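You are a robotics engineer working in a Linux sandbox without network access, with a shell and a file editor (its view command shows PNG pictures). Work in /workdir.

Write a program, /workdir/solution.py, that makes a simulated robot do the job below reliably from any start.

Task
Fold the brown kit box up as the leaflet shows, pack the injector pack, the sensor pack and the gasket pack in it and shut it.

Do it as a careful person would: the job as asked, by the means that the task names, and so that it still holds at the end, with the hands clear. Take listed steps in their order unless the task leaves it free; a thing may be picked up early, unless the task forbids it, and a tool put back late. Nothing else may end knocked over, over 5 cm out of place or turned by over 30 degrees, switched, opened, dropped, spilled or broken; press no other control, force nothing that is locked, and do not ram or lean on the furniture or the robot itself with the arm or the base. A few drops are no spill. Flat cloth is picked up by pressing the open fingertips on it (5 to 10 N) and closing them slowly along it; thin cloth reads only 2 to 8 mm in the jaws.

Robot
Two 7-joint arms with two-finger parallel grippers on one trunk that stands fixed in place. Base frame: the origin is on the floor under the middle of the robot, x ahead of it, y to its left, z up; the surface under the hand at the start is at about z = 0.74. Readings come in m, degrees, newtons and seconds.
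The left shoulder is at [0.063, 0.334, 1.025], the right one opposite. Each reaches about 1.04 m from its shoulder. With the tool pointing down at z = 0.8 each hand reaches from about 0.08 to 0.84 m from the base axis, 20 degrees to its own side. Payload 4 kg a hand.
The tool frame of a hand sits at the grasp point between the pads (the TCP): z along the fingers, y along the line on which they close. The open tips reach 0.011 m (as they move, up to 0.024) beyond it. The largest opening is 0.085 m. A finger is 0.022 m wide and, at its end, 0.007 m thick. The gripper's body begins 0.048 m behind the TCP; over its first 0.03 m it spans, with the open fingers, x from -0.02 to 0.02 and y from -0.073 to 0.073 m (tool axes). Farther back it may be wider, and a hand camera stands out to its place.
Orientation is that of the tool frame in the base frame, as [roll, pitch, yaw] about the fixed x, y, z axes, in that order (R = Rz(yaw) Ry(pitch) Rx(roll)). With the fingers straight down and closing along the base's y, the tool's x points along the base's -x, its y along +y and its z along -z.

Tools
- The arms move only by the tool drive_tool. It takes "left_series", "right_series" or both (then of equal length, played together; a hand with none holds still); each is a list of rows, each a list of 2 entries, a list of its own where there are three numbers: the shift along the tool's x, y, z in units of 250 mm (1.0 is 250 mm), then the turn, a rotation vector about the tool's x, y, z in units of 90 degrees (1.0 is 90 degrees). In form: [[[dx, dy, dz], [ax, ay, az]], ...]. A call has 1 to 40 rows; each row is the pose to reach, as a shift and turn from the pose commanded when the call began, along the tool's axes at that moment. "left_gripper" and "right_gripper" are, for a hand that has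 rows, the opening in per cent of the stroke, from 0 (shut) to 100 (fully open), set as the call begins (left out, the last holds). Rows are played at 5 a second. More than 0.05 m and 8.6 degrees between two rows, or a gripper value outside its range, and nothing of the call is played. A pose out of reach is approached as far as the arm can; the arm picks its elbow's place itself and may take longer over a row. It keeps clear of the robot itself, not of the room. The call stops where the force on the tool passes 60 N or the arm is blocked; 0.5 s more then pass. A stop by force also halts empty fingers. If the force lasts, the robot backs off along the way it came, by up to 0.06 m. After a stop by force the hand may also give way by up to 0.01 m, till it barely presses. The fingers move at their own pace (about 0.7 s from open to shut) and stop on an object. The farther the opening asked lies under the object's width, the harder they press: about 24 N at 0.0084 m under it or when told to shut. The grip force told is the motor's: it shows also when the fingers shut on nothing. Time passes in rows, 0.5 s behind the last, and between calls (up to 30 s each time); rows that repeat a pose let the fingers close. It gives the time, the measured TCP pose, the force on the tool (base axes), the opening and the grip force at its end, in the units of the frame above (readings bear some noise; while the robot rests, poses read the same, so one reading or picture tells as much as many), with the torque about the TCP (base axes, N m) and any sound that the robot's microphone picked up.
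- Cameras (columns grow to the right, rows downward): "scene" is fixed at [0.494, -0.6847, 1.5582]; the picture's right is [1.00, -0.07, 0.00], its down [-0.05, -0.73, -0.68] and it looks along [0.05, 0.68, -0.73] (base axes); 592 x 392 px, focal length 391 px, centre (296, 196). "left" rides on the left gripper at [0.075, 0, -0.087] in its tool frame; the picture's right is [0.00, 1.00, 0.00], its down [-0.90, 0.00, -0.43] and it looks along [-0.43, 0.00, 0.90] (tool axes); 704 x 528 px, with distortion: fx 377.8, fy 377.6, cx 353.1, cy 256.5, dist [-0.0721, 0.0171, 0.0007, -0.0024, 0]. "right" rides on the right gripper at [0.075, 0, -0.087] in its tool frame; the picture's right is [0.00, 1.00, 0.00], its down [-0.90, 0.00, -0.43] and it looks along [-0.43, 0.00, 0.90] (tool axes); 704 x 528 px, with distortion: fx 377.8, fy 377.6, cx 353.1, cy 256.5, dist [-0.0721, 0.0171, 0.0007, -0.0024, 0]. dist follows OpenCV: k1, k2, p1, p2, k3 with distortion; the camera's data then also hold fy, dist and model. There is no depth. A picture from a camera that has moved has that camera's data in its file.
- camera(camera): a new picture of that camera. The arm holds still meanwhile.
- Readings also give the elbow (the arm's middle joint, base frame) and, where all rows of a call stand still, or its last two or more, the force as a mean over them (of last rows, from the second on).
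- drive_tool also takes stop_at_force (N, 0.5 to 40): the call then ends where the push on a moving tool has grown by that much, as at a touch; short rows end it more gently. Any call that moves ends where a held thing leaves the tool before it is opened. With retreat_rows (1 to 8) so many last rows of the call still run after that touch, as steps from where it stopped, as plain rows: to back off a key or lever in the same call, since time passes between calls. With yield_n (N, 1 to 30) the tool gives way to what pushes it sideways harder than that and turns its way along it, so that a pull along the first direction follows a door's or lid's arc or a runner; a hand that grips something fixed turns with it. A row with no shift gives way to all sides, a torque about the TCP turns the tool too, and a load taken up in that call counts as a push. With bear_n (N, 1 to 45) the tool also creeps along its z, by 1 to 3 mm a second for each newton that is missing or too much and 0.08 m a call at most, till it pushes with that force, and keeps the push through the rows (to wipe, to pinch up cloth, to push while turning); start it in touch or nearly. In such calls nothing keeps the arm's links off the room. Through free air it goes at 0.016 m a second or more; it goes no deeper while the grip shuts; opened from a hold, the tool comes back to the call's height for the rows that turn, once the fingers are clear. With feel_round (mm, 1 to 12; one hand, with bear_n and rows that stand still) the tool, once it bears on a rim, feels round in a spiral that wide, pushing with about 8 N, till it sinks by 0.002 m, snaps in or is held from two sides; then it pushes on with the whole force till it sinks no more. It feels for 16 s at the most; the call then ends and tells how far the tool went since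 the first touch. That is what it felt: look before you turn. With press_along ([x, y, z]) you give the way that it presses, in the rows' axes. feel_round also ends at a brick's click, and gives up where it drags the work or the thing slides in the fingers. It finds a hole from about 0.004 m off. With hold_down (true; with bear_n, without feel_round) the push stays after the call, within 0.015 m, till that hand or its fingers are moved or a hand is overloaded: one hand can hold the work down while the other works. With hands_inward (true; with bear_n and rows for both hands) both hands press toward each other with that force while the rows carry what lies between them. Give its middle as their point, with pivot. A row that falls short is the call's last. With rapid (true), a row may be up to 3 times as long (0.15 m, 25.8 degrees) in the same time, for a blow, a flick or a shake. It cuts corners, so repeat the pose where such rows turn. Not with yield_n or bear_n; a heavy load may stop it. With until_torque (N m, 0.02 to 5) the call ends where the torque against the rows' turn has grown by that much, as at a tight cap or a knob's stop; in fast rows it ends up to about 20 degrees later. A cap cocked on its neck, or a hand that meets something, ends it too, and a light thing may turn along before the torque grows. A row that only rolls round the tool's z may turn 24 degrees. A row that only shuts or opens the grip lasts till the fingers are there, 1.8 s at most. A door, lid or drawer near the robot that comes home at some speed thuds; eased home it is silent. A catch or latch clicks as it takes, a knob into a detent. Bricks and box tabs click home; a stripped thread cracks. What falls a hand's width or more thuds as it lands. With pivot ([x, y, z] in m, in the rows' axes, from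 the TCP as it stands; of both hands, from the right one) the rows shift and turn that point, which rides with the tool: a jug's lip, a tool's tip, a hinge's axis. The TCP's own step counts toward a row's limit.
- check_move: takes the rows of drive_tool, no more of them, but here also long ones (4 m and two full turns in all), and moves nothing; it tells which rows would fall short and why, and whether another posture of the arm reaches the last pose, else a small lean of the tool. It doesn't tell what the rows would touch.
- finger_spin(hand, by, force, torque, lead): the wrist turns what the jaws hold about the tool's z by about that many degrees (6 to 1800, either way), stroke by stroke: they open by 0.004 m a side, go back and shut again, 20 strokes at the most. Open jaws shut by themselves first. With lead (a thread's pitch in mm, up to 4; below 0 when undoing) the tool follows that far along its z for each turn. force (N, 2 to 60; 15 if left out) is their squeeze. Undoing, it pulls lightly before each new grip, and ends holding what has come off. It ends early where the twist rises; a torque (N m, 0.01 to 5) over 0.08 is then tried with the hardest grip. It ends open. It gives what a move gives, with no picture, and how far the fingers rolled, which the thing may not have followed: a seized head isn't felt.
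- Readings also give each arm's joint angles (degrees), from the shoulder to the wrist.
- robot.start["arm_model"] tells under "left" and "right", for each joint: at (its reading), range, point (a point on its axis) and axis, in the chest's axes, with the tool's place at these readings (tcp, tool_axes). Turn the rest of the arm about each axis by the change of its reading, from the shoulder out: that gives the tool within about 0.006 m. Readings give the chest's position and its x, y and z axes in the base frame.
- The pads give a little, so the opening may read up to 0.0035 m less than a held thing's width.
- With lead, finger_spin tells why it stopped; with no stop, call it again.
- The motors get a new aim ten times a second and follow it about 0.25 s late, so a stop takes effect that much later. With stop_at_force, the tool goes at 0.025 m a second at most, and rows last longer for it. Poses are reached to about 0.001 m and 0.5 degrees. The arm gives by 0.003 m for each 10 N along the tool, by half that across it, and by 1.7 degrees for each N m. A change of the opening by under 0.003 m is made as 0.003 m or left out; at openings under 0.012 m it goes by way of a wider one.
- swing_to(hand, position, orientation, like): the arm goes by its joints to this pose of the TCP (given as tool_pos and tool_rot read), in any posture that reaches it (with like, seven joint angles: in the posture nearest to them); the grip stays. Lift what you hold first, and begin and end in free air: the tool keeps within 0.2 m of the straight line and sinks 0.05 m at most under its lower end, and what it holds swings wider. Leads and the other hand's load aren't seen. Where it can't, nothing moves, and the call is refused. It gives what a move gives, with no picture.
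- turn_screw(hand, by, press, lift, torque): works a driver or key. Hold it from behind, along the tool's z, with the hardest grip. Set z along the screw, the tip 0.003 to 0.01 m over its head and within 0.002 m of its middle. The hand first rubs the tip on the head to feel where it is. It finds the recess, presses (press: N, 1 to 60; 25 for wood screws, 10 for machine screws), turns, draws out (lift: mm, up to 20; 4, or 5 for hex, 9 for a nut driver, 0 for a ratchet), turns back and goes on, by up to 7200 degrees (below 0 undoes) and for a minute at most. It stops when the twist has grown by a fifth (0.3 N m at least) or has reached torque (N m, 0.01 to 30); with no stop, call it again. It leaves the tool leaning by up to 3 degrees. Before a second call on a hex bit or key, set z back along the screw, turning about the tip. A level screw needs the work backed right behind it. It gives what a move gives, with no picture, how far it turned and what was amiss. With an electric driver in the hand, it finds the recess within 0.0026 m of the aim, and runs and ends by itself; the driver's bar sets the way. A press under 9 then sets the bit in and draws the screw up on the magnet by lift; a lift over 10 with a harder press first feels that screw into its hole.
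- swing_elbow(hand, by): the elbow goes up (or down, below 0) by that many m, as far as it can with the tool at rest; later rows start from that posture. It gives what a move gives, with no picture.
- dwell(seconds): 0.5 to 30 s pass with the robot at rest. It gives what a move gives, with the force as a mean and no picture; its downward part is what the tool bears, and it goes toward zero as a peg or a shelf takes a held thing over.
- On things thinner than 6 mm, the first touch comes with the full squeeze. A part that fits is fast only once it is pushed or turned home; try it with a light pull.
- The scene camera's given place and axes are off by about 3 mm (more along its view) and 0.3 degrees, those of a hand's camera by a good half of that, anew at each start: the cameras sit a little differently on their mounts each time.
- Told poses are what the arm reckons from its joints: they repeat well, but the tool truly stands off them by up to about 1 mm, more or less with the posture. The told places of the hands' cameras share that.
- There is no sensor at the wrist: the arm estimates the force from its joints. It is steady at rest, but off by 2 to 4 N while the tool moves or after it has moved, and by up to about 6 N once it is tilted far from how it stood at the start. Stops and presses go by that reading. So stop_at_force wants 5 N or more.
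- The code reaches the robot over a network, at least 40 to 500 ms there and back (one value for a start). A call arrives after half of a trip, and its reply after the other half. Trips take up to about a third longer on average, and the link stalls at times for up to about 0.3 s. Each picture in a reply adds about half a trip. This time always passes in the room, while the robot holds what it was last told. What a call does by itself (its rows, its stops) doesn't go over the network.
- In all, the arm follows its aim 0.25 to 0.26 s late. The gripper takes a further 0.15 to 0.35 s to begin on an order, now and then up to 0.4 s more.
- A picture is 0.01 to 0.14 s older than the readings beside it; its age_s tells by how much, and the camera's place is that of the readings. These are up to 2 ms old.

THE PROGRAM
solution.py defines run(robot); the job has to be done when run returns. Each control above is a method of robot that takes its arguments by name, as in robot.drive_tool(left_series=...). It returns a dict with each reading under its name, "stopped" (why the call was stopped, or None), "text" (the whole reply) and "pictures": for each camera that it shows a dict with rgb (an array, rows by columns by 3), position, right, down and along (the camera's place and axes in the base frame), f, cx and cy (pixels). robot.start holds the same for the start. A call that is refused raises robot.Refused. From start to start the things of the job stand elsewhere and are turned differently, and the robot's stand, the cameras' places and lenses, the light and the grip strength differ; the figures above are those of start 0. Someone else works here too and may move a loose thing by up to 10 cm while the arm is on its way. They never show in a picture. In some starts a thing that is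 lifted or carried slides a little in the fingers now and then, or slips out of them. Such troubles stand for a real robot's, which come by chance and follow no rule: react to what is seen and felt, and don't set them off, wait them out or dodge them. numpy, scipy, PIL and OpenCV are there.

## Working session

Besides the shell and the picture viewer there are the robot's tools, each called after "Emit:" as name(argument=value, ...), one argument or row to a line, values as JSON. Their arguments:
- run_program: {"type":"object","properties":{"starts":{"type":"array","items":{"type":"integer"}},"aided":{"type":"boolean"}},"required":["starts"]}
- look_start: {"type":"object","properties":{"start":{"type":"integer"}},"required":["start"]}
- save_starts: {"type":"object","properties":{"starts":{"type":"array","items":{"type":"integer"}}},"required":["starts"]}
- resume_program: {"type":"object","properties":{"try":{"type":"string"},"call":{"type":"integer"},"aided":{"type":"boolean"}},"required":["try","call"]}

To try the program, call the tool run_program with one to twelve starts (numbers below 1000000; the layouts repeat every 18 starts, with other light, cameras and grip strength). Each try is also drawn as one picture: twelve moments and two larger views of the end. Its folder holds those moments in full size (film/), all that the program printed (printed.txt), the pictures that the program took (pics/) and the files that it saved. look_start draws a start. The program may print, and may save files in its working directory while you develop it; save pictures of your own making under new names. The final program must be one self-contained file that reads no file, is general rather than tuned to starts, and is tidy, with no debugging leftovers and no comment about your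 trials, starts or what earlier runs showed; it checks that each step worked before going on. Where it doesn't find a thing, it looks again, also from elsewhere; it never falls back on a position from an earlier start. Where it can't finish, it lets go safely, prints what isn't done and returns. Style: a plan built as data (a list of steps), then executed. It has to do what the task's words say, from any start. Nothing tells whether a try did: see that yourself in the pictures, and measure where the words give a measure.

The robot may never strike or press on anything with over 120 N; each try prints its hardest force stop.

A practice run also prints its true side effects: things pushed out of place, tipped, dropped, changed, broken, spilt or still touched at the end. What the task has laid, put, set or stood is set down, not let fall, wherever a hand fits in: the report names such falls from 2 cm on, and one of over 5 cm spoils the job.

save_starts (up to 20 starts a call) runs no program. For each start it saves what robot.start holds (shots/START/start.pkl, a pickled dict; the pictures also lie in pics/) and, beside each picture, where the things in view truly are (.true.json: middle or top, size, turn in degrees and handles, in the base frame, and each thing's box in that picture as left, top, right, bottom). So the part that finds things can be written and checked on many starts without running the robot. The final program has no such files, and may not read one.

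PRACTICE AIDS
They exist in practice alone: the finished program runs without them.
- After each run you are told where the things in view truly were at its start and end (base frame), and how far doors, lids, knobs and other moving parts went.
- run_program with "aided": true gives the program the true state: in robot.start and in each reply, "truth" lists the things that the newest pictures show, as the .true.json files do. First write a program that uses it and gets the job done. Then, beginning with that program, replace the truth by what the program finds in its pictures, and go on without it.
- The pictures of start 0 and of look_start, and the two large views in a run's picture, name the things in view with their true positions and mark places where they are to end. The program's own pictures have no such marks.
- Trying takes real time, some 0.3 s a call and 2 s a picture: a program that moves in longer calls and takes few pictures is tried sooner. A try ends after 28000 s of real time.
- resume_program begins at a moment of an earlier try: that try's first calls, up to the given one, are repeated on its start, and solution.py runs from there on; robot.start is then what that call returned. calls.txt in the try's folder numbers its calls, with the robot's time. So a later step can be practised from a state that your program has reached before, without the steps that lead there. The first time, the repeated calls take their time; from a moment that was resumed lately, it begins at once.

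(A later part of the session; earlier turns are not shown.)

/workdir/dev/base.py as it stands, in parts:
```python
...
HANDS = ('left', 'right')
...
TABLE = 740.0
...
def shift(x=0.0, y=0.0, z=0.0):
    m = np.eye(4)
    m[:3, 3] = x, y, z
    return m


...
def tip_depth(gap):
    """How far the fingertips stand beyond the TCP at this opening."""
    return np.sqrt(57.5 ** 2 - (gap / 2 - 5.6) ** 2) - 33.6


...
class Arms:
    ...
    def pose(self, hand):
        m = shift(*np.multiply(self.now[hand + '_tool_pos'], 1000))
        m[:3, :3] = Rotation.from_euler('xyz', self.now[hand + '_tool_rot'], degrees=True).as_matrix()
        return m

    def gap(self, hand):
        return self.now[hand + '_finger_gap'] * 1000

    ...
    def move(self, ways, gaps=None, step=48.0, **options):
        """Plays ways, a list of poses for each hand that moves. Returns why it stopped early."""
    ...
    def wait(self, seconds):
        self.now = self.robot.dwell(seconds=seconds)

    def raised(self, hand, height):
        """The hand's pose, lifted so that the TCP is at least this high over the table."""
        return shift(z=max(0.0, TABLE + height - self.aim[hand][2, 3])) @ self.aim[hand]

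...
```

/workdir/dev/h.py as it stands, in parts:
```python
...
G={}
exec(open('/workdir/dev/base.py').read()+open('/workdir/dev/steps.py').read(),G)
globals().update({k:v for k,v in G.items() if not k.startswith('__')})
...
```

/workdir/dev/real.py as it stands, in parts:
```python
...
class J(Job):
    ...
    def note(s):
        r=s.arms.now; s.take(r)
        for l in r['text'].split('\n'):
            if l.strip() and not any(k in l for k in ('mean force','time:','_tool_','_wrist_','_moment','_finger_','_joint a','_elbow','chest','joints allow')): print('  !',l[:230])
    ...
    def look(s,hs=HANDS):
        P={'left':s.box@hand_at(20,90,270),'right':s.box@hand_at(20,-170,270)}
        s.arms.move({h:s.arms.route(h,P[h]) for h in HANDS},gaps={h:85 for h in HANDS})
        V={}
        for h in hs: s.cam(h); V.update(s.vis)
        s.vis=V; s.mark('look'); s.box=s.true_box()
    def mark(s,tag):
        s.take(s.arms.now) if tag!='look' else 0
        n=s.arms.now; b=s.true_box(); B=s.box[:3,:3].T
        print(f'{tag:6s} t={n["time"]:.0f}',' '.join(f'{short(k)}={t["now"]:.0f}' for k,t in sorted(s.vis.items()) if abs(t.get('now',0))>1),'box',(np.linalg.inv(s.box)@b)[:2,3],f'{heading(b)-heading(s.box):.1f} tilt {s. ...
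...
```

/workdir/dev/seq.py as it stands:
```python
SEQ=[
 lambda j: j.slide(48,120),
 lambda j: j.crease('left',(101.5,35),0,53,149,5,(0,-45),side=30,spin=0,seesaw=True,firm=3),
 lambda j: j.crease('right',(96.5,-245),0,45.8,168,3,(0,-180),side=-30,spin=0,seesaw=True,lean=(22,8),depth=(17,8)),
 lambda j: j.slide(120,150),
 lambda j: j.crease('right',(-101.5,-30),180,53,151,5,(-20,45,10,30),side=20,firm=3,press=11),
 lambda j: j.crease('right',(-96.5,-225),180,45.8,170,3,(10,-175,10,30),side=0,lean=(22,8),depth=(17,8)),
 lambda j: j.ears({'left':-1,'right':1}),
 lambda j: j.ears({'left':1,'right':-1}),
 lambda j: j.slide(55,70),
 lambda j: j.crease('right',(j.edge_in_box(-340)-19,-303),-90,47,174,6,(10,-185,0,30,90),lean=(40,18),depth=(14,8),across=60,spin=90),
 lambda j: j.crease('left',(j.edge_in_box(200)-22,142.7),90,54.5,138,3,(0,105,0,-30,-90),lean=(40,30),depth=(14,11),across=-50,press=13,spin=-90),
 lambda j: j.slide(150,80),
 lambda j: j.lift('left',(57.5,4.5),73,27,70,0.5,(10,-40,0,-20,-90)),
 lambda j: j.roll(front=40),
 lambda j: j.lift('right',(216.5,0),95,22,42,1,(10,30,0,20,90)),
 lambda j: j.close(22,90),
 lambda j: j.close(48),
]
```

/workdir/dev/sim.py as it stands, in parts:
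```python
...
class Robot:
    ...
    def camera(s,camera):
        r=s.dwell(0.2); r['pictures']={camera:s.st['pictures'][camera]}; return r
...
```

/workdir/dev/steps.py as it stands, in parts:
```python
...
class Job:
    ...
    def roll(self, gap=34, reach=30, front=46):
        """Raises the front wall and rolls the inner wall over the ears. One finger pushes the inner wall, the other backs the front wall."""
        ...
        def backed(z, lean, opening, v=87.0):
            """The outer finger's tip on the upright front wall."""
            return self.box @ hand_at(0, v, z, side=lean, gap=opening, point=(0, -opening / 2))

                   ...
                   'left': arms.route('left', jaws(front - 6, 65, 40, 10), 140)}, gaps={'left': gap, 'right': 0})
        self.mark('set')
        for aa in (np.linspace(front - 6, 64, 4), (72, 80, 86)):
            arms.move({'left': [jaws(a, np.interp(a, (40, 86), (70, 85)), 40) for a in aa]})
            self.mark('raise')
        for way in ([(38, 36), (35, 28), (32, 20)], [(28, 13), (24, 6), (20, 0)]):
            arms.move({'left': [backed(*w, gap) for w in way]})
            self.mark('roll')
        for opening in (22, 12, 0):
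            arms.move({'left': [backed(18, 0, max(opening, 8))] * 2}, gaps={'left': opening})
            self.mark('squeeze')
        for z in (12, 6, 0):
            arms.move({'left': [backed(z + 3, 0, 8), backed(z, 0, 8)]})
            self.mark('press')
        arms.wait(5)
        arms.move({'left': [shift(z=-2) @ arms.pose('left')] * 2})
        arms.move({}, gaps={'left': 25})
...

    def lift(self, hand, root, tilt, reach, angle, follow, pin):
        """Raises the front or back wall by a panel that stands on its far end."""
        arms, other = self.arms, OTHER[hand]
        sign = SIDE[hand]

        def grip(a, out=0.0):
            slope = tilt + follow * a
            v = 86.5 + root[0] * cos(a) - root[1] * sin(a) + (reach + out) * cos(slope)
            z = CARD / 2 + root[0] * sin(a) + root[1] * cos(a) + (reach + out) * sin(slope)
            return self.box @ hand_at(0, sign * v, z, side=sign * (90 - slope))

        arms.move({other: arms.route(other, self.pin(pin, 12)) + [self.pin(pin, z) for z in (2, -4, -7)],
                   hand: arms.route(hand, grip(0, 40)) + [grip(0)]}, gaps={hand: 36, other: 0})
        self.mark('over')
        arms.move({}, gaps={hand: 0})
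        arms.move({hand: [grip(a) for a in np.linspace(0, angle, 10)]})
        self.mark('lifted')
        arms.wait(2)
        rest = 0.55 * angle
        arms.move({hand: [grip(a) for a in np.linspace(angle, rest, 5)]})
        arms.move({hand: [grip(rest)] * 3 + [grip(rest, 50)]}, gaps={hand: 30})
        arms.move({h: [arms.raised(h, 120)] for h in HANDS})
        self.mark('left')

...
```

```bash
cd /workdir; python - <<'E'
s=open('dev/steps.py').read()
old=s[s.index("        for opening in (22, 12, 0):"):s.index("    def lift(")]
new='''        def show(tag):
            self.mark(tag); print('   gap', arms.gap('left'), 'grip', arms.now['left_finger_force'], 'z', (arms.pose('left') @ [0, 0, tip_depth(arms.gap('left')), 1])[2] - TABLE)

        arms.move({'left': [backed(14, 0, 27), backed(9, 0, 27)]}, gaps={'left': 27}); show('deep')
        arms.move({'left': [backed(9, 0, 34)] * 2}, gaps={'left': 34}); show('ease')
        arms.move({'left': [backed(10, 0, 24)] * 3}, gaps={'left': 0}); show('squeeze')
        arms.wait(3); show('wait')
        for lean in (3, 6, 9, 0, 6, 9):
            if arms.gap('left') < 11:
                break
            arms.move({'left': [backed(10, lean, arms.gap('left'))] * 3}); show('twist')
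        if arms.gap('left') > 11:
            arms.move({'left': [backed(10, 0, arms.gap('left'))] * 2, 'right': [shift(z=25) @ arms.aim['right']]}); show('unpin')
            arms.now = arms.robot.finger_spin(hand='left', by=6, force=60); arms.note(); show('spin')
            arms.aim['left'] = arms.pose('left')
        arms.move({}, gaps={'left': 25})
        self.mark('open')
        arms.move({'left': [backed(100, 0, 8)]})
        arms.move({h: [arms.raised(h, 120)] for h in HANDS})
        self.mark('left')

'''
s=s.replace(old,new)
open('dev/steps.py','w').write(s)
E
grep -n camera runs/020_start10/calls.txt | tail -8
cat dev/base.py dev/steps.py dev/real.py dev/seq.py - > solution.py <<'E'
def run(robot):
    robot.start['truth']=robot.camera(camera='right')['truth']
    j=J(robot,352)
    j.roll(front=48); j.look()
E
tail -4 runs/020_start10/calls.txt
```

```text
82:82 210.2 s camera
89:89 232.1 s camera
93:93 241.0 s camera
94:94 241.2 s camera
103:103 262.1 s camera
104:104 262.2 s camera
119:119 286.2 s camera
120:120 286.4 s camera
117 281.9 s drive_tool
118 286.1 s drive_tool
119 286.2 s camera
120 286.4 s camera
```

Emit:
resume_program(
  try="020_start10",
  call=118,
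  aided=true,
)

```text
start 10: the program ran to its end; ended at 340 s after 25 calls; force stops 0; side effects: none; picture: runs/021_start10/film.png
truly, at the start (base frame, m): brown kit box middle [0.569, 0.06, 0.741], turned -177.0 degrees; injector pack middle [0.703, 0.377, 0.753], turned 29.0 degrees; brown kit box inside top [0.569, 0.058, 0.743], turned -177.0 degrees; sensor pack middle [0.554, 0.41, 0.753], turned -2.0 degrees; gasket pack middle [0.678, -0.412, 0.75], turned -141.0 degrees; brown kit box inner wall middle [0.56, 0.232, 0.741], turned to -0.0 degrees (shut 90.0, open 0.0); brown kit box wall top middle [0.562, 0.203, 0.741], turned to -0.0 degrees (shut 90.0, open 0.0); brown kit box front wall middle [0.563, 0.173, 0.741], turned to -0.0 degrees (shut 90.0, open 0.0); brown kit box right front ear middle [0.435, 0.166, 0.741], turned to -0.0 degrees (shut 90.0, open 0.0); brown kit box right lid wing middle [0.462, -0.17, 0.741], turned to 0.0 degrees (shut 90.0, open 0.0); brown kit box right back ear middle [0.446, -0.059, 0.741], turned to 0.0 degrees (shut 90.0, open 0.0); brown kit box left front ear middle [0.691, 0.179, 0.741], turned to -0.0 degrees (shut 90.0, open 0.0); brown kit box lid middle [0.58, -0.161, 0.741], turned to 0.0 degrees (shut 90.0, open 0.0); brown kit box back wall middle [0.574, -0.053, 0.741], turned to -0.0 degrees (shut 90.0, open 0.0); brown kit box lid flap middle [0.585, -0.264, 0.741], turned to 0.0 degrees (shut 90.0, open 0.0); brown kit box right side middle [0.441, 0.054, 0.741], turned to 0.0 degrees (shut 90.0, open 0.0)
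truly, at the end (base frame, m): brown kit box middle [0.495, 0.077, 0.742], turned 176.0 degrees; injector pack middle [0.703, 0.377, 0.753], turned 29.0 degrees; brown kit box inside top [0.495, 0.075, 0.743], turned 176.0 degrees; sensor pack middle [0.554, 0.41, 0.753], turned -2.0 degrees; gasket pack middle [0.678, -0.412, 0.75], turned -141.0 degrees; brown kit box inner wall middle [0.501, 0.168, 0.8], turned to 33.1 degrees (shut 90.0, open 0.0); brown kit box wall top middle [0.502, 0.194, 0.786], turned to 71.1 degrees (shut 90.0, open 0.0); brown kit box left front ear middle [0.572, 0.156, 0.768], turned to 87.7 degrees (shut 90.0, open 0.0); brown kit box front wall middle [0.502, 0.179, 0.763], turned to 52.3 degrees (shut 90.0, open 0.0); brown kit box left back ear middle [0.561, -0.013, 0.768], turned to 86.8 degrees (shut 90.0, open 0.0); brown kit box right front ear middle [0.428, 0.166, 0.768], turned to 87.3 degrees (shut 90.0, open 0.0); brown kit box left lid wing middle [0.575, -0.154, 0.762], turned to 96.1 degrees (shut 90.0, open 0.0); brown kit box left side middle [0.596, 0.07, 0.768], turned to 89.9 degrees (shut 90.0, open 0.0); brown kit box right back ear middle [0.417, -0.003, 0.768], turned to 86.5 degrees (shut 90.0, open 0.0); brown kit box back wall middle [0.487, -0.036, 0.741], turned to -0.0 degrees (shut 90.0, open 0.0); brown kit box lid middle [0.48, -0.144, 0.741], turned to 0.0 degrees (shut 90.0, open 0.0)
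truly, parts that move: brown kit box inner wall turns from 90 (shut) to 0 (open) degrees: -0 at the start, -3.5 to 60.7 on the way, 33.1 at the end; brown kit box wall top turns from 90 (shut) to 0 (open) degrees: -0 at the start, -0 to 97.8 on the way, 71.1 at the end; brown kit box front wall turns from 90 (shut) to 0 (open) degrees: -0 at the start, -0 to 90.7 on the way, 52.3 at the end; brown kit box right front ear turns from 90 (shut) to 0 (open) degrees: -0 at the start, -0 to 93.6 on the way, 87.3 at the end; brown kit box right lid wing turns from 90 (shut) to 0 (open) degrees: 0 at the start, 0 to 93.4 on the way, 93.4 at the end; brown kit box right back ear turns from 90 (shut) to 0 (open) degrees: 0 at the start, 0 to 86.9 on the way, 86.5 at the end; brown kit box left front ear turns from 90 (shut) to 0 (open) degrees: -0 at the start, -0 to 93.6 on the way, 87.7 at the end; brown kit box lid turns from 90 (shut) to 0 (open) degrees: 0 at the start, -0.6 to 0 on the way, 0 at the end
0.1 tilt 0 l[-3 16 11] r[-1 -5 17]
deep   t=299 FW=90 IW=60 LBE=87 LFE=91 LS=90 RBE=87 RFE=91 RS=90 WT=98 box [ 2. -2.] 0.1 tilt 0 l[-1 10  7] r[-2 -5 17]
   gap 54.800000000000004 grip 7.4 z 16.293360915646417
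ease   t=300 FW=90 IW=57 LBE=87 LFE=91 LS=90 RBE=87 RFE=91 RS=90 WT=98 box [ 2. -2.] 0.1 tilt 0 l[ 0 13  6] r[-1 -5 17]
   gap 56.800000000000004 grip 7.8 z 15.91392329569112
squeeze t=301 FW=90 IW=60 LBE=87 LFE=91 LS=90 RBE=87 RFE=91 RS=90 WT=98 box [ 2. -2.] 0.1 tilt 0 l[2 8 3] r[-1 -5 17]
   gap 54.4 grip 7.4 z 16.611648061958363
wait   t=305 FW=90 IW=60 LBE=87 LFE=91 LS=90 RBE=87 RFE=91 RS=90 WT=98 box [ 2. -2.] 0.1 tilt 0 l[2 8 3] r[-1 -5 17]
   gap 54.4 grip 7.7 z 16.711648061958385
twist  t=307 FW=90 IW=48 LBE=87 LFE=92 LS=90 RBE=87 RFE=92 RS=90 WT=96 box [ 1.9 -5. ] 0.7 tilt 0 l[ 0 16  4] r[-1 -7 18]
   gap 64.4 grip 7.8 z 15.34985317634414
twist  t=308 FW=90 IW=44 LBE=87 LFE=92 LS=90 RBE=87 RFE=92 RS=90 WT=96 box [ 1.9 -6. ] 0.7 tilt 0 l[ 1 18  4] r[-1 -7 18]
   gap 67.2 grip 8.2 z 15.269075143959185
twist  t=309 FW=91 IW=42 LBE=87 LFE=93 LS=90 RBE=87 RFE=93 RS=90 WT=95 box [ 1.9 -6. ] 0.7 tilt 0 l[ 0 16  2] r[-1 -7 18]
   gap 67.2 grip 7.4 z 15.482662367106627
twist  t=311 FW=91 IW=43 LBE=87 LFE=93 LS=90 RBE=87 RFE=93 RS=90 WT=95 box [ 2.8 -9.1] 1.0 tilt 0 l[-1 17  5] r[-1 -7 17]
   gap 72.8 grip 9.2 z 13.644796488859129
twist  t=312 FW=91 IW=42 LBE=87 LFE=93 LS=90 RBE=87 RFE=93 RS=90 WT=92 box [ 1.8 -9. ] 1.0 tilt 0 l[ 1 15  2] r[-1 -7 17]
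   gap 72.0 grip 7.9 z 13.673916112467282
twist  t=313 FW=91 IW=41 LBE=87 LFE=94 LS=90 RBE=87 RFE=94 RS=90 WT=90 box [ 2.8 -9.1] 1.0 tilt 0 l[ 1 11  2] r[-1 -7 17]
   gap 71.2 grip 6.9 z 16.33252054626439
unpin  t=314 FW=90 IW=47 LBE=87 LFE=90 LS=90 RBE=87 RFE=90 RS=90 WT=96 box [  0.6 -23. ] 0.1 tilt 0 l[-3  3  3] r[ 2  0 -1]
   gap 70.0 grip 3.6 z 12.384757479271798
  ! fingers rolled: 6.0
  ! strokes: 1
spin   t=327 BW=-2 FW=88 IW=32 LBE=87 LFE=90 LS=90 RBE=87 RFE=90 RS=90 WT=94 box [ -3.4 -21.9] -3.5 tilt 2 l[-5 -1 21] r[1 0 0]
   gap 78.39999999999999 grip 0.1 z 28.340330284445145
open   t=332 FW=89 IW=59 LBE=87 LFE=90 LS=90 RBE=87 RFE=90 RS=90 WT=96 box [ -7.5 -26.9] -5.5 tilt 0 l[1 0 4] r[1 1 0]
  ! stopped in row 2 (left hand): the held thing left the tool; the commanded pose is now the measured one
left   t=335 FW=52 IW=33 LBE=87 LFE=88 LS=90 RBE=86 RFE=87 RS=90 WT=71 box [-5.1 -3.9] -4.7 tilt 0
look   t=339 FW=52 IW=33 LBE=87 LFE=88 LLW=96 LS=90 RBE=86 RFE=87 WT=71 box [-5.1 -3.9] -5.0 tilt 0
```

```bash
cd /workdir; ls; ls dev runs; cat runs/021_start10/printed.txt | head -80
```

```text
dev
pics
runs
shots
solution.py
start0
dev:
base.py
geo.py
h.py
kin.py
lib0.py
lib1.py
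ortho.py
poses.json
real.py
seq.py
sim.py
steps.py

runs:
002_start0
003_start0
004_start0
005_start10
006_start10
007_start10
008_start10
009_start10
010_start10
011_start10
012_start10
013_start10
014_start10
015_start10
016_start10
017_start10
018_start10
019_start10
020_start10
021_start10
set    t=292 FW=51 IW=32 LBE=87 LFE=88 LS=90 RBE=87 RFE=87 RS=90 WT=71 box [0. 0.] 0.1 tilt 0 l[0 2 0] r[-4 -3 17]
raise  t=293 FW=51 IW=32 LBE=87 LFE=88 LS=90 RBE=87 RFE=87 RS=90 WT=71 box [0. 0.] 0.4 tilt 0 l[0 1 0] r[-4 -3 17]
raise  t=294 FW=87 IW=29 LBE=87 LFE=89 LS=90 RBE=87 RFE=89 RS=90 WT=78 box [0. 0.] 0.4 tilt 0 l[1 4 3] r[-4 -3 17]
roll   t=296 FW=90 IW=33 LBE=87 LFE=90 LS=90 RBE=87 RFE=90 RS=90 WT=86 box [0. 0.] 0.4 tilt 0 l[-1  8  6] r[-3 -3 17]
roll   t=298 FW=90 IW=57 LBE=87 LFE=91 LS=90 RBE=87 RFE=91 RS=90 WT=97 box [ 2. -2.] 0.1 tilt 0 l[-3 16 11] r[-1 -5 17]
deep   t=299 FW=90 IW=60 LBE=87 LFE=91 LS=90 RBE=87 RFE=91 RS=90 WT=98 box [ 2. -2.] 0.1 tilt 0 l[-1 10  7] r[-2 -5 17]
   gap 54.800000000000004 grip 7.4 z 16.293360915646417
ease   t=300 FW=90 IW=57 LBE=87 LFE=91 LS=90 RBE=87 RFE=91 RS=90 WT=98 box [ 2. -2.] 0.1 tilt 0 l[ 0 13  6] r[-1 -5 17]
   gap 56.800000000000004 grip 7.8 z 15.91392329569112
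squeeze t=301 FW=90 IW=60 LBE=87 LFE=91 LS=90 RBE=87 RFE=91 RS=90 WT=98 box [ 2. -2.] 0.1 tilt 0 l[2 8 3] r[-1 -5 17]
   gap 54.4 grip 7.4 z 16.611648061958363
wait   t=305 FW=90 IW=60 LBE=87 LFE=91 LS=90 RBE=87 RFE=91 RS=90 WT=98 box [ 2. -2.] 0.1 tilt 0 l[2 8 3] r[-1 -5 17]
   gap 54.4 grip 7.7 z 16.711648061958385
twist  t=307 FW=90 IW=48 LBE=87 LFE=92 LS=90 RBE=87 RFE=92 RS=90 WT=96 box [ 1.9 -5. ] 0.7 tilt 0 l[ 0 16  4] r[-1 -7 18]
   gap 64.4 grip 7.8 z 15.34985317634414
twist  t=308 FW=90 IW=44 LBE=87 LFE=92 LS=90 RBE=87 RFE=92 RS=90 WT=96 box [ 1.9 -6. ] 0.7 tilt 0 l[ 1 18  4] r[-1 -7 18]
   gap 67.2 grip 8.2 z 15.269075143959185
twist  t=309 FW=91 IW=42 LBE=87 LFE=93 LS=90 RBE=87 RFE=93 RS=90 WT=95 box [ 1.9 -6. ] 0.7 tilt 0 l[ 0 16  2] r[-1 -7 18]
   gap 67.2 grip 7.4 z 15.482662367106627
twist  t=311 FW=91 IW=43 LBE=87 LFE=93 LS=90 RBE=87 RFE=93 RS=90 WT=95 box [ 2.8 -9.1] 1.0 tilt 0 l[-1 17  5] r[-1 -7 17]
   gap 72.8 grip 9.2 z 13.644796488859129
twist  t=312 FW=91 IW=42 LBE=87 LFE=93 LS=90 RBE=87 RFE=93 RS=90 WT=92 box [ 1.8 -9. ] 1.0 tilt 0 l[ 1 15  2] r[-1 -7 17]
   gap 72.0 grip 7.9 z 13.673916112467282
twist  t=313 FW=91 IW=41 LBE=87 LFE=94 LS=90 RBE=87 RFE=94 RS=90 WT=90 box [ 2.8 -9.1] 1.0 tilt 0 l[ 1 11  2] r[-1 -7 17]
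   gap 71.2 grip 6.9 z 16.33252054626439
unpin  t=314 FW=90 IW=47 LBE=87 LFE=90 LS=90 RBE=87 RFE=90 RS=90 WT=96 box [  0.6 -23. ] 0.1 tilt 0 l[-3  3  3] r[ 2  0 -1]
   gap 70.0 grip 3.6 z 12.384757479271798
  ! fingers rolled: 6.0
  ! strokes: 1
spin   t=327 BW=-2 FW=88 IW=32 LBE=87 LFE=90 LS=90 RBE=87 RFE=90 RS=90 WT=94 box [ -3.4 -21.9] -3.5 tilt 2 l[-5 -1 21] r[1 0 0]
   gap 78.39999999999999 grip 0.1 z 28.340330284445145
open   t=332 FW=89 IW=59 LBE=87 LFE=90 LS=90 RBE=87 RFE=90 RS=90 WT=96 box [ -7.5 -26.9] -5.5 tilt 0 l[1 0 4] r[1 1 0]
  ! stopped in row 2 (left hand): the held thing left the tool; the commanded pose is now the measured one
left   t=335 FW=52 IW=33 LBE=87 LFE=88 LS=90 RBE=86 RFE=87 RS=90 WT=71 box [-5.1 -3.9] -4.7 tilt 0
look   t=339 FW=52 IW=33 LBE=87 LFE=88 LLW=96 LS=90 RBE=86 RFE=87 WT=71 box [-5.1 -3.9] -5.0 tilt 0
```

```bash
cd /workdir; cat dev/base.py; cat dev/steps.py
```

```text
import re

import cv2
import numpy as np
from scipy.spatial.transform import Rotation

HANDS = ('left', 'right')
SIDE = {'left': 1, 'right': -1}
OTHER = {'left': 'right', 'right': 'left'}
TABLE = 740.0
CARD = 2.6
TIP = 23.6
PAD = 11.0


# ---------------------------------------------------------------- frames (mm, degrees)

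def sin(a):
    return np.sin(np.radians(a))


def cos(a):
    return np.cos(np.radians(a))


def shift(x=0.0, y=0.0, z=0.0):
    m = np.eye(4)
    m[:3, 3] = x, y, z
    return m


def turn(axis, angle):
    i, j = {'x': (1, 2), 'y': (2, 0), 'z': (0, 1)}[axis]
    m = np.eye(4)
    m[i, i] = m[j, j] = cos(angle)
    m[j, i] = sin(angle)
    m[i, j] = -m[j, i]
    return m


def flat(x, y, yaw):
    """A frame that lies on the table."""
    return shift(x, y, TABLE) @ turn('z', yaw)


def heading(frame):
    return np.degrees(np.arctan2(frame[1, 0], frame[0, 0]))


def tip_depth(gap):
    """How far the fingertips stand beyond the TCP at this opening."""
    return np.sqrt(57.5 ** 2 - (gap / 2 - 5.6) ** 2) - 33.6


def hand_at(x, y, z, lean=0.0, side=0.0, spin=0.0, gap=0.0, point=(0.0, 0.0)):
    """Tool pose with a point of the fingertips at x, y, z. The wrist leans toward +x by
    lean and toward +y by side; with spin 0 the jaws close along y and the camera is at +x."""
    return (shift(x, y, z) @ turn('y', lean) @ turn('x', -side) @ turn('z', spin) @ turn('x', 180)
            @ shift(-point[0], -point[1], -tip_depth(gap)))


def between(a, b, t):
    m = np.eye(4)
    spin = Rotation.from_matrix(a[:3, :3].T @ b[:3, :3]).as_rotvec()
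    m[:3, :3] = a[:3, :3] @ Rotation.from_rotvec(spin * t).as_matrix()
    m[:3, 3] = a[:3, 3] + (b[:3, 3] - a[:3, 3]) * t
    return m


def apart(a, b):
    """Distance and angle between two poses."""
    return (np.linalg.norm(a[:3, 3] - b[:3, 3]),
            np.degrees(Rotation.from_matrix(a[:3, :3].T @ b[:3, :3]).magnitude()))


class Failed(Exception):
    pass


# ---------------------------------------------------------------- arms

class Arms:
    """Moves the hands through poses given in the base frame."""

    def __init__(self, robot):
        self.robot = robot
        self.now = robot.start
        self.aim = {h: self.pose(h) for h in HANDS}

    def pose(self, hand):
        m = shift(*np.multiply(self.now[hand + '_tool_pos'], 1000))
        m[:3, :3] = Rotation.from_euler('xyz', self.now[hand + '_tool_rot'], degrees=True).as_matrix()
        return m

    def gap(self, hand):
        return self.now[hand + '_finger_gap'] * 1000

    def rows(self, hand, poses, step):
        out, last = [], self.aim[hand]
        for pose in poses:
            distance, angle = apart(last, pose)
            n = int(max(1, np.ceil(distance / step), np.ceil(angle / 8.4)))
            out += [between(last, pose, i / n) for i in range(1, n + 1)]
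            last = pose
        return out

    def move(self, ways, gaps=None, step=48.0, **options):
        """Plays ways, a list of poses for each hand that moves. Returns why it stopped early."""
        gaps = gaps or {}
        ways = {h: self.rows(h, ways.get(h, [self.aim[h]]), step) for h in {*ways, *gaps}}
        count = max(map(len, ways.values()))
        ways = {h: way + way[-1:] * (count - len(way)) for h, way in ways.items()}
        done = 0
        while done < count:
            call = {h + '_gripper': min(100.0, g / 0.85) for h, g in gaps.items()}
            gaps = {}
            for h, way in ways.items():
                local = np.linalg.inv(self.aim[h]) @ np.array(way[done:done + 40])
                call[h + '_series'] = [[list(m[:3, 3] / 250), list(Rotation.from_matrix(m[:3, :3]).as_rotvec() / (np.pi / 2))]
                                       for m in local]
            self.now = self.robot.drive_tool(**call, **options)
            self.note()
            if 'out of reach' in self.now['text']:
                self.aim = {h: self.pose(h) for h in HANDS}
                raise Failed('a pose was out of reach')
            if self.now['stopped']:
                self.aim = {h: self.pose(h) for h in HANDS}
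                if 'held thing' not in self.now['stopped']:
                    return self.now['stopped']
                done = min(count - 1, done + int(re.search(r'row (\d+)', self.now['text']).group(1)))
                ways = {h: way[:done] + self.rows(h, way[done:], step) for h, way in ways.items()}
                count = max(map(len, ways.values()))
                ways = {h: way + way[-1:] * (count - len(way)) for h, way in ways.items()}
                continue
            done = min(count, done + 40)
            self.aim.update({h: way[done - 1] for h, way in ways.items()})
        return None

    def note(self):
        pass

    def wait(self, seconds):
        self.now = self.robot.dwell(seconds=seconds)

    def raised(self, hand, height):
        """The hand's pose, lifted so that the TCP is at least this high over the table."""
        return shift(z=max(0.0, TABLE + height - self.aim[hand][2, 3])) @ self.aim[hand]

    def route(self, hand, pose, height=110.0):
        """A way up, across and down to a pose. The wrist never spins through the half turn."""
        start = self.raised(hand, height)
        end = shift(z=max(0.0, TABLE + height - pose[2, 3])) @ pose
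        way = [start]
        a, b = heading(start), heading(end)
        if abs(a - b) > 150:
            middle = hand_at(0, 0, 0, spin=(a + b) / 2)
            middle[:3, 3] = (start[:3, 3] + end[:3, 3]) / 2
            way.append(middle)
        return way + [end, pose]


# ---------------------------------------------------------------- the job

class Job:
    def __init__(self, robot):
        self.arms = Arms(robot)
        self.box = None
        self.edge = None

    def edge_in_box(self, v):
        """Where the table's front edge crosses the box's frame, at v along it."""
        return (self.edge - self.box[0, 3] - self.box[0, 1] * v) / self.box[0, 0]

    def pin(self, spot, height):
        """The shut hand with its lowest edge this high over the flat card. spot: u, v, lean, side, spin."""
        pose = hand_at(*spot[:2], CARD + height, *spot[2:])
        return self.box @ shift(z=abs(pose[2, 0]) * PAD + abs(pose[2, 1]) * 6.5) @ pose

    def slide(self, inset, y):
        """Drags the flat blank with both hands, till it lies square with its middle inset from the table's edge."""
        arms = self.arms
        spots = {'left': 30, 'right': -230}

        def hands(frame, z):
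            return {h: frame @ hand_at(10, v, z, side=10 * SIDE[h]) for h, v in spots.items()}

        arms.move({h: arms.route(h, p) for h, p in hands(self.box, 12).items()}, gaps={h: 0 for h in HANDS})
        goal = flat(self.edge + inset, y, 0)
        n = int(max(apart(self.box, goal)[0] / 15, apart(self.box, goal)[1] / 2.5)) + 1
        frames = [between(self.box, goal, t) for t in np.linspace(0, 1, n + 1)]
        path = [hands(frames[0], 3), hands(frames[0], 0.5)]
        for t, frame in zip(np.linspace(0, 1, n + 1), frames):
            path.append(hands(frame, 0.5))
            for h, v in spots.items():
                way = ((goal - self.box) @ [10, v, 0, 1])[:3]
                far = np.linalg.norm(way) + 1e-6
                path[-1][h] = shift(*(t * way / far * min(4 + 0.09 * far, 16, far))) @ path[-1][h]
        path += [path[-1]] + [{h: shift(z=z) @ p for h, p in path[-1].items()} for z in (4, 20)]
        arms.move({h: [p[h] for p in path] for h in HANDS})
        self.box = goal

    def drag(self, inset, y):
        arms = self.arms
        def hand(frame, z):
            return frame @ hand_at(10, 0, z, gap=85)
        goal = flat(self.edge + inset, y, 0)
        arms.move({'right': arms.route('right', hand(self.box, 12))}, gaps={'right': 85})
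        n = int(max(apart(self.box, goal)[0] / 15, apart(self.box, goal)[1] / 2.5)) + 1
        arms.move({'right': [hand(self.box, 3), hand(self.box, -1)] + [hand(between(self.box, goal, t), -1) for t in np.linspace(0, 1, n + 1)] + [hand(goal, z) for z in (-1, -1, 4, 20)]})
        self.mark('slid')
        self.box = goal

    def crease(self, hand, hinge, outward, length, angle, hold, pin, lean=(22, 22), side=0, spin=180, across=0, seesaw=False, depth=(17, 11), press=9, clear=25, start=0, firm=0):
        """Folds a flat panel over by angle. One hand pins the blank, the other gets under the panel's edge and follows its arc."""
        arms, other = self.arms, OTHER[hand]
        frame = self.box @ shift(*hinge, CARD / 2) @ turn('z', outward)
        point = (-PAD * cos(spin), -9 * sin(spin))

        def finger(a, inward=0.0, base=np.eye(4), tilt=0.0):
            now, deep = np.interp(a, (45, angle), lean), np.interp(a, (60, 110), depth)
            rim = base @ turn('y', -a) @ np.array([length, 0, -CARD / 2, 1])
            slope = max(a + tilt, 90 - now)
            return frame @ hand_at(rim[0] - deep * cos(slope) - inward, across * np.interp(a, (25, 70), (0, 1)),
                                   rim[2] - deep * sin(slope), now, side, spin, point=point)

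        if seesaw:
            pivot = self.edge_in_box(pin[1])

            def tipped(t):
                return shift(pivot) @ turn('y', -t) @ shift(-pivot)

            def hold_down(z, t=0.0):
                return self.box @ tipped(t) @ hand_at(min(pivot + 30, -25), pin[1], z, side=30 * SIDE[other], spin=90 * SIDE[hand], gap=85)

            def both(t):
                base = np.linalg.inv(frame) @ self.box @ tipped(t) @ np.linalg.inv(self.box) @ frame
                rise = (hinge[0] + length - pivot) * sin(10) - (hinge[0] - pivot) * sin(t)
                return np.degrees(np.arcsin(rise / length)) - t, base

            arms.move({other: arms.route(other, hold_down(18)) + [hold_down(8), hold_down(2)] + [hold_down(-2, t) for t in (0, 3.3, 6.7, 10)],
                       hand: arms.route(hand, finger(0, -22, both(10)[1], 10))}, gaps={other: 85, hand: 0})
            tilts = np.linspace(10, 0, 8)
            path = [finger(0, -8, both(10)[1], 10)] + [finger(both(t)[0], 2, both(t)[1], t) for t in [10, *tilts]]
            arms.move({hand: path, other: [hold_down(-4, 10)] * 2 + [hold_down(-4, t) for t in tilts]})
            first = both(0)[0]
            path = []
        else:
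            def hold_down(z):
                return self.pin(pin, z)

            arms.move({other: arms.route(other, hold_down(12)) + [hold_down(2), hold_down(-press / 2), hold_down(-press)],
                       hand: arms.route(hand, finger(start, -clear))}, gaps={other: 0, hand: 0})
            first = start
            path = [finger(start, -8), finger(start, 0)]
        self.mark('set')
        sweep = np.linspace(first, angle, int((angle - first) / min(9, 900 / length)) + 2)
        arms.move({hand: path + [finger(a, np.interp(a, (30, 70), (2.5, 0))) for a in sweep]})
        self.mark('folded')
        for _ in range(firm):
            lag = finger(angle)[:3, 3] - arms.pose(hand)[:3, 3]
            print('lag', lag)
            if np.linalg.norm(lag) > 1.2:
                arms.move({hand: [shift(*lag) @ arms.aim[hand]]})
                self.mark('firm')
        if hold:
            arms.wait(hold)
        back = np.linspace(angle, 0.55 * angle - 15, 6)
        away = frame[:3, :3] @ [12, 0, 25]
        way = [finger(a) for a in back[1:]] + [shift(*away) @ finger(back[-1])]
        arms.move({hand: way + [shift(z=50) @ way[-1]], other: [arms.aim[other]] * 7 + [shift(z=20) @ arms.aim[other], arms.raised(other, 110)]})
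        self.mark('left')

    def ears(self, ends, angle=155, rest=90, hold=3, side=89, start=-20):
        """Turns two diagonal ears in. Each hand grips one, so that they hold the box between them."""
        arms = self.arms

        def grip(hand, a, up=34):
            far, front = ends[hand], SIDE[hand]
            return (self.box @ shift(101.5 * far, 83.5 * front, CARD / 2) @ turn('y', (90 - side) * far) @ turn('z', a * far * front)
                    @ hand_at(0, 36 * front, up, spin=-90 * far * front))

        arms.move({h: arms.route(h, grip(h, start, 70)) + [grip(h, start)] for h in HANDS}, gaps={h: 44 for h in HANDS})
        self.mark('over')
        arms.move({}, gaps={h: 0 for h in HANDS})
        self.mark('shut'); print('gaps', arms.gap('left'), arms.gap('right'))
        arms.move({h: [grip(h, a) for a in np.linspace(start, angle, 23)] for h in HANDS})
        self.mark('folded')
        arms.wait(hold)
        arms.move({h: [grip(h, a) for a in np.linspace(angle, rest, 9)] for h in HANDS})
        arms.move({h: [grip(h, rest)] * 3 + [grip(h, rest, 90)] for h in HANDS}, gaps={h: 22 for h in HANDS})
        self.mark('left')

    def roll(self, gap=34, reach=30, front=46):
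        """Raises the front wall and rolls the inner wall over the ears. One finger pushes the inner wall, the other backs the front wall."""
        arms = self.arms
        spot = (10, -45, 0, -25, -90)

        def jaws(front, inner, lean, out=0.0):
            """The inner finger's tip on the inner wall, at these angles of the two walls."""
            v = 86.5 + 55 * cos(front) + (reach * cos(front + inner) + (4 + out) * sin(front + inner))
            z = 1.3 + 55 * sin(front) + (reach * sin(front + inner) - (4 + out) * cos(front + inner))
            return self.box @ hand_at(0, v, z, side=lean, gap=gap, point=(0, gap / 2))

        def backed(z, lean, opening, v=87.0):
            """The outer finger's tip on the upright front wall."""
            return self.box @ hand_at(0, v, z, side=lean, gap=opening, point=(0, -opening / 2))

        arms.move({'right': arms.route('right', self.pin(spot, 12)) + [self.pin(spot, z) for z in (2, -4, -9)],
                   'left': arms.route('left', jaws(front - 6, 65, 40, 10), 140)}, gaps={'left': gap, 'right': 0})
        self.mark('set')
        for aa in (np.linspace(front - 6, 64, 4), (72, 80, 86)):
            arms.move({'left': [jaws(a, np.interp(a, (40, 86), (70, 85)), 40) for a in aa]})
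            self.mark('raise')
        for way in ([(38, 36), (35, 28), (32, 20)], [(28, 13), (24, 6), (20, 0)]):
            arms.move({'left': [backed(*w, gap) for w in way]})
            self.mark('roll')
        def show(tag):
            self.mark(tag); print('   gap', arms.gap('left'), 'grip', arms.now['left_finger_force'], 'z', (arms.pose('left') @ [0, 0, tip_depth(arms.gap('left')), 1])[2] - TABLE)

        arms.move({'left': [backed(14, 0, 27), backed(9, 0, 27)]}, gaps={'left': 27}); show('deep')
        arms.move({'left': [backed(9, 0, 34)] * 2}, gaps={'left': 34}); show('ease')
        arms.move({'left': [backed(10, 0, 24)] * 3}, gaps={'left': 0}); show('squeeze')
        arms.wait(3); show('wait')
        for lean in (3, 6, 9, 0, 6, 9):
            if arms.gap('left') < 11:
                break
            arms.move({'left': [backed(10, lean, arms.gap('left'))] * 3}); show('twist')
        if arms.gap('left') > 11:
            arms.move({'left': [backed(10, 0, arms.gap('left'))] * 2, 'right': [shift(z=25) @ arms.aim['right']]}); show('unpin')
            arms.now = arms.robot.finger_spin(hand='left', by=6, force=60); arms.note(); show('spin')
            arms.aim['left'] = arms.pose('left')
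        arms.move({}, gaps={'left': 25})
        self.mark('open')
        arms.move({'left': [backed(100, 0, 8)]})
        arms.move({h: [arms.raised(h, 120)] for h in HANDS})
        self.mark('left')

    def lift(self, hand, root, tilt, reach, angle, follow, pin):
        """Raises the front or back wall by a panel that stands on its far end."""
        arms, other = self.arms, OTHER[hand]
        sign = SIDE[hand]

        def grip(a, out=0.0):
            slope = tilt + follow * a
            v = 86.5 + root[0] * cos(a) - root[1] * sin(a) + (reach + out) * cos(slope)
            z = CARD / 2 + root[0] * sin(a) + root[1] * cos(a) + (reach + out) * sin(slope)
            return self.box @ hand_at(0, sign * v, z, side=sign * (90 - slope))

        arms.move({other: arms.route(other, self.pin(pin, 12)) + [self.pin(pin, z) for z in (2, -4, -7)],
                   hand: arms.route(hand, grip(0, 40)) + [grip(0)]}, gaps={hand: 36, other: 0})
        self.mark('over')
        arms.move({}, gaps={hand: 0})
        arms.move({hand: [grip(a) for a in np.linspace(0, angle, 10)]})
        self.mark('lifted')
        arms.wait(2)
        rest = 0.55 * angle
        arms.move({hand: [grip(a) for a in np.linspace(angle, rest, 5)]})
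        arms.move({hand: [grip(rest)] * 3 + [grip(rest, 50)]}, gaps={hand: 30})
        arms.move({h: [arms.raised(h, 120)] for h in HANDS})
        self.mark('left')

    def lid_finger(self, back, lid, off=0.0, forward=0.0):
        a = back + lid
        lean = np.interp(a, (40, 90, 180), (45, 35, 20))
        slope = max(a, 90 - lean)
        deep = np.interp(a, (60, 110), (20, 22))
        v = 86.5 + 53.2 * cos(back) + 164.6 * cos(a) + CARD / 2 * sin(a) - deep * cos(slope) + off * sin(slope) - forward
        z = CARD / 2 + 53.2 * sin(back) + 164.6 * sin(a) - CARD / 2 * cos(a) - deep * sin(slope) - off * cos(slope)
        return self.box @ turn('z', -90) @ hand_at(v, 0, z, lean, point=(-PAD, 0))

    def hold_front(self, z):
        return self.box @ hand_at(0, 83.4, z)

    def close(self, start=22, upto=180):
        arms = self.arms
        arms.move({'left': arms.route('left', self.hold_front(70)) + [self.hold_front(32)],
                   'right': arms.route('right', self.lid_finger(start - 5, 0, 25), 170)}, gaps={'left': 32, 'right': 0})
        arms.move({}, gaps={'left': 0})
        self.mark('set')
        arms.move({'right': [self.lid_finger(start - 5, 0, 8)] + [self.lid_finger(a, 0) for a in np.linspace(start - 5, 90, 14)]})
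        self.mark('back')
        if upto == 90:
            arms.wait(4)
            arms.move({'right': [self.lid_finger(a, 0) for a in np.linspace(90, 40, 9)] + [self.lid_finger(40, 0, 30)]})
            arms.move({'left': [self.hold_front(32)] * 3 + [self.hold_front(110)]}, gaps={'left': 32})
            self.mark('left')
            return
        arms.move({'right': [self.lid_finger(90, a) for a in np.linspace(0, 25, 5)]})
        self.mark('lid')
        arms.move({'left': [self.hold_front(32)] * 3 + [self.hold_front(62), self.box @ hand_at(0, 130, 75, side=20)]}, gaps={'left': 32})
        for aa in ((30, 35, 40, 45, 50), (55, 60, 65), (69, 72, 75), (78, 81, 84), (87, 90), (92,)):
            arms.move({'right': [self.lid_finger(90, a) for a in aa]})
            self.mark('lid')
        arms.wait(4)
        arms.move({'right': [self.lid_finger(90, 90, 5), self.lid_finger(90, 90, 20), self.lid_finger(90, 90, 80)]})
        self.mark('left')
```

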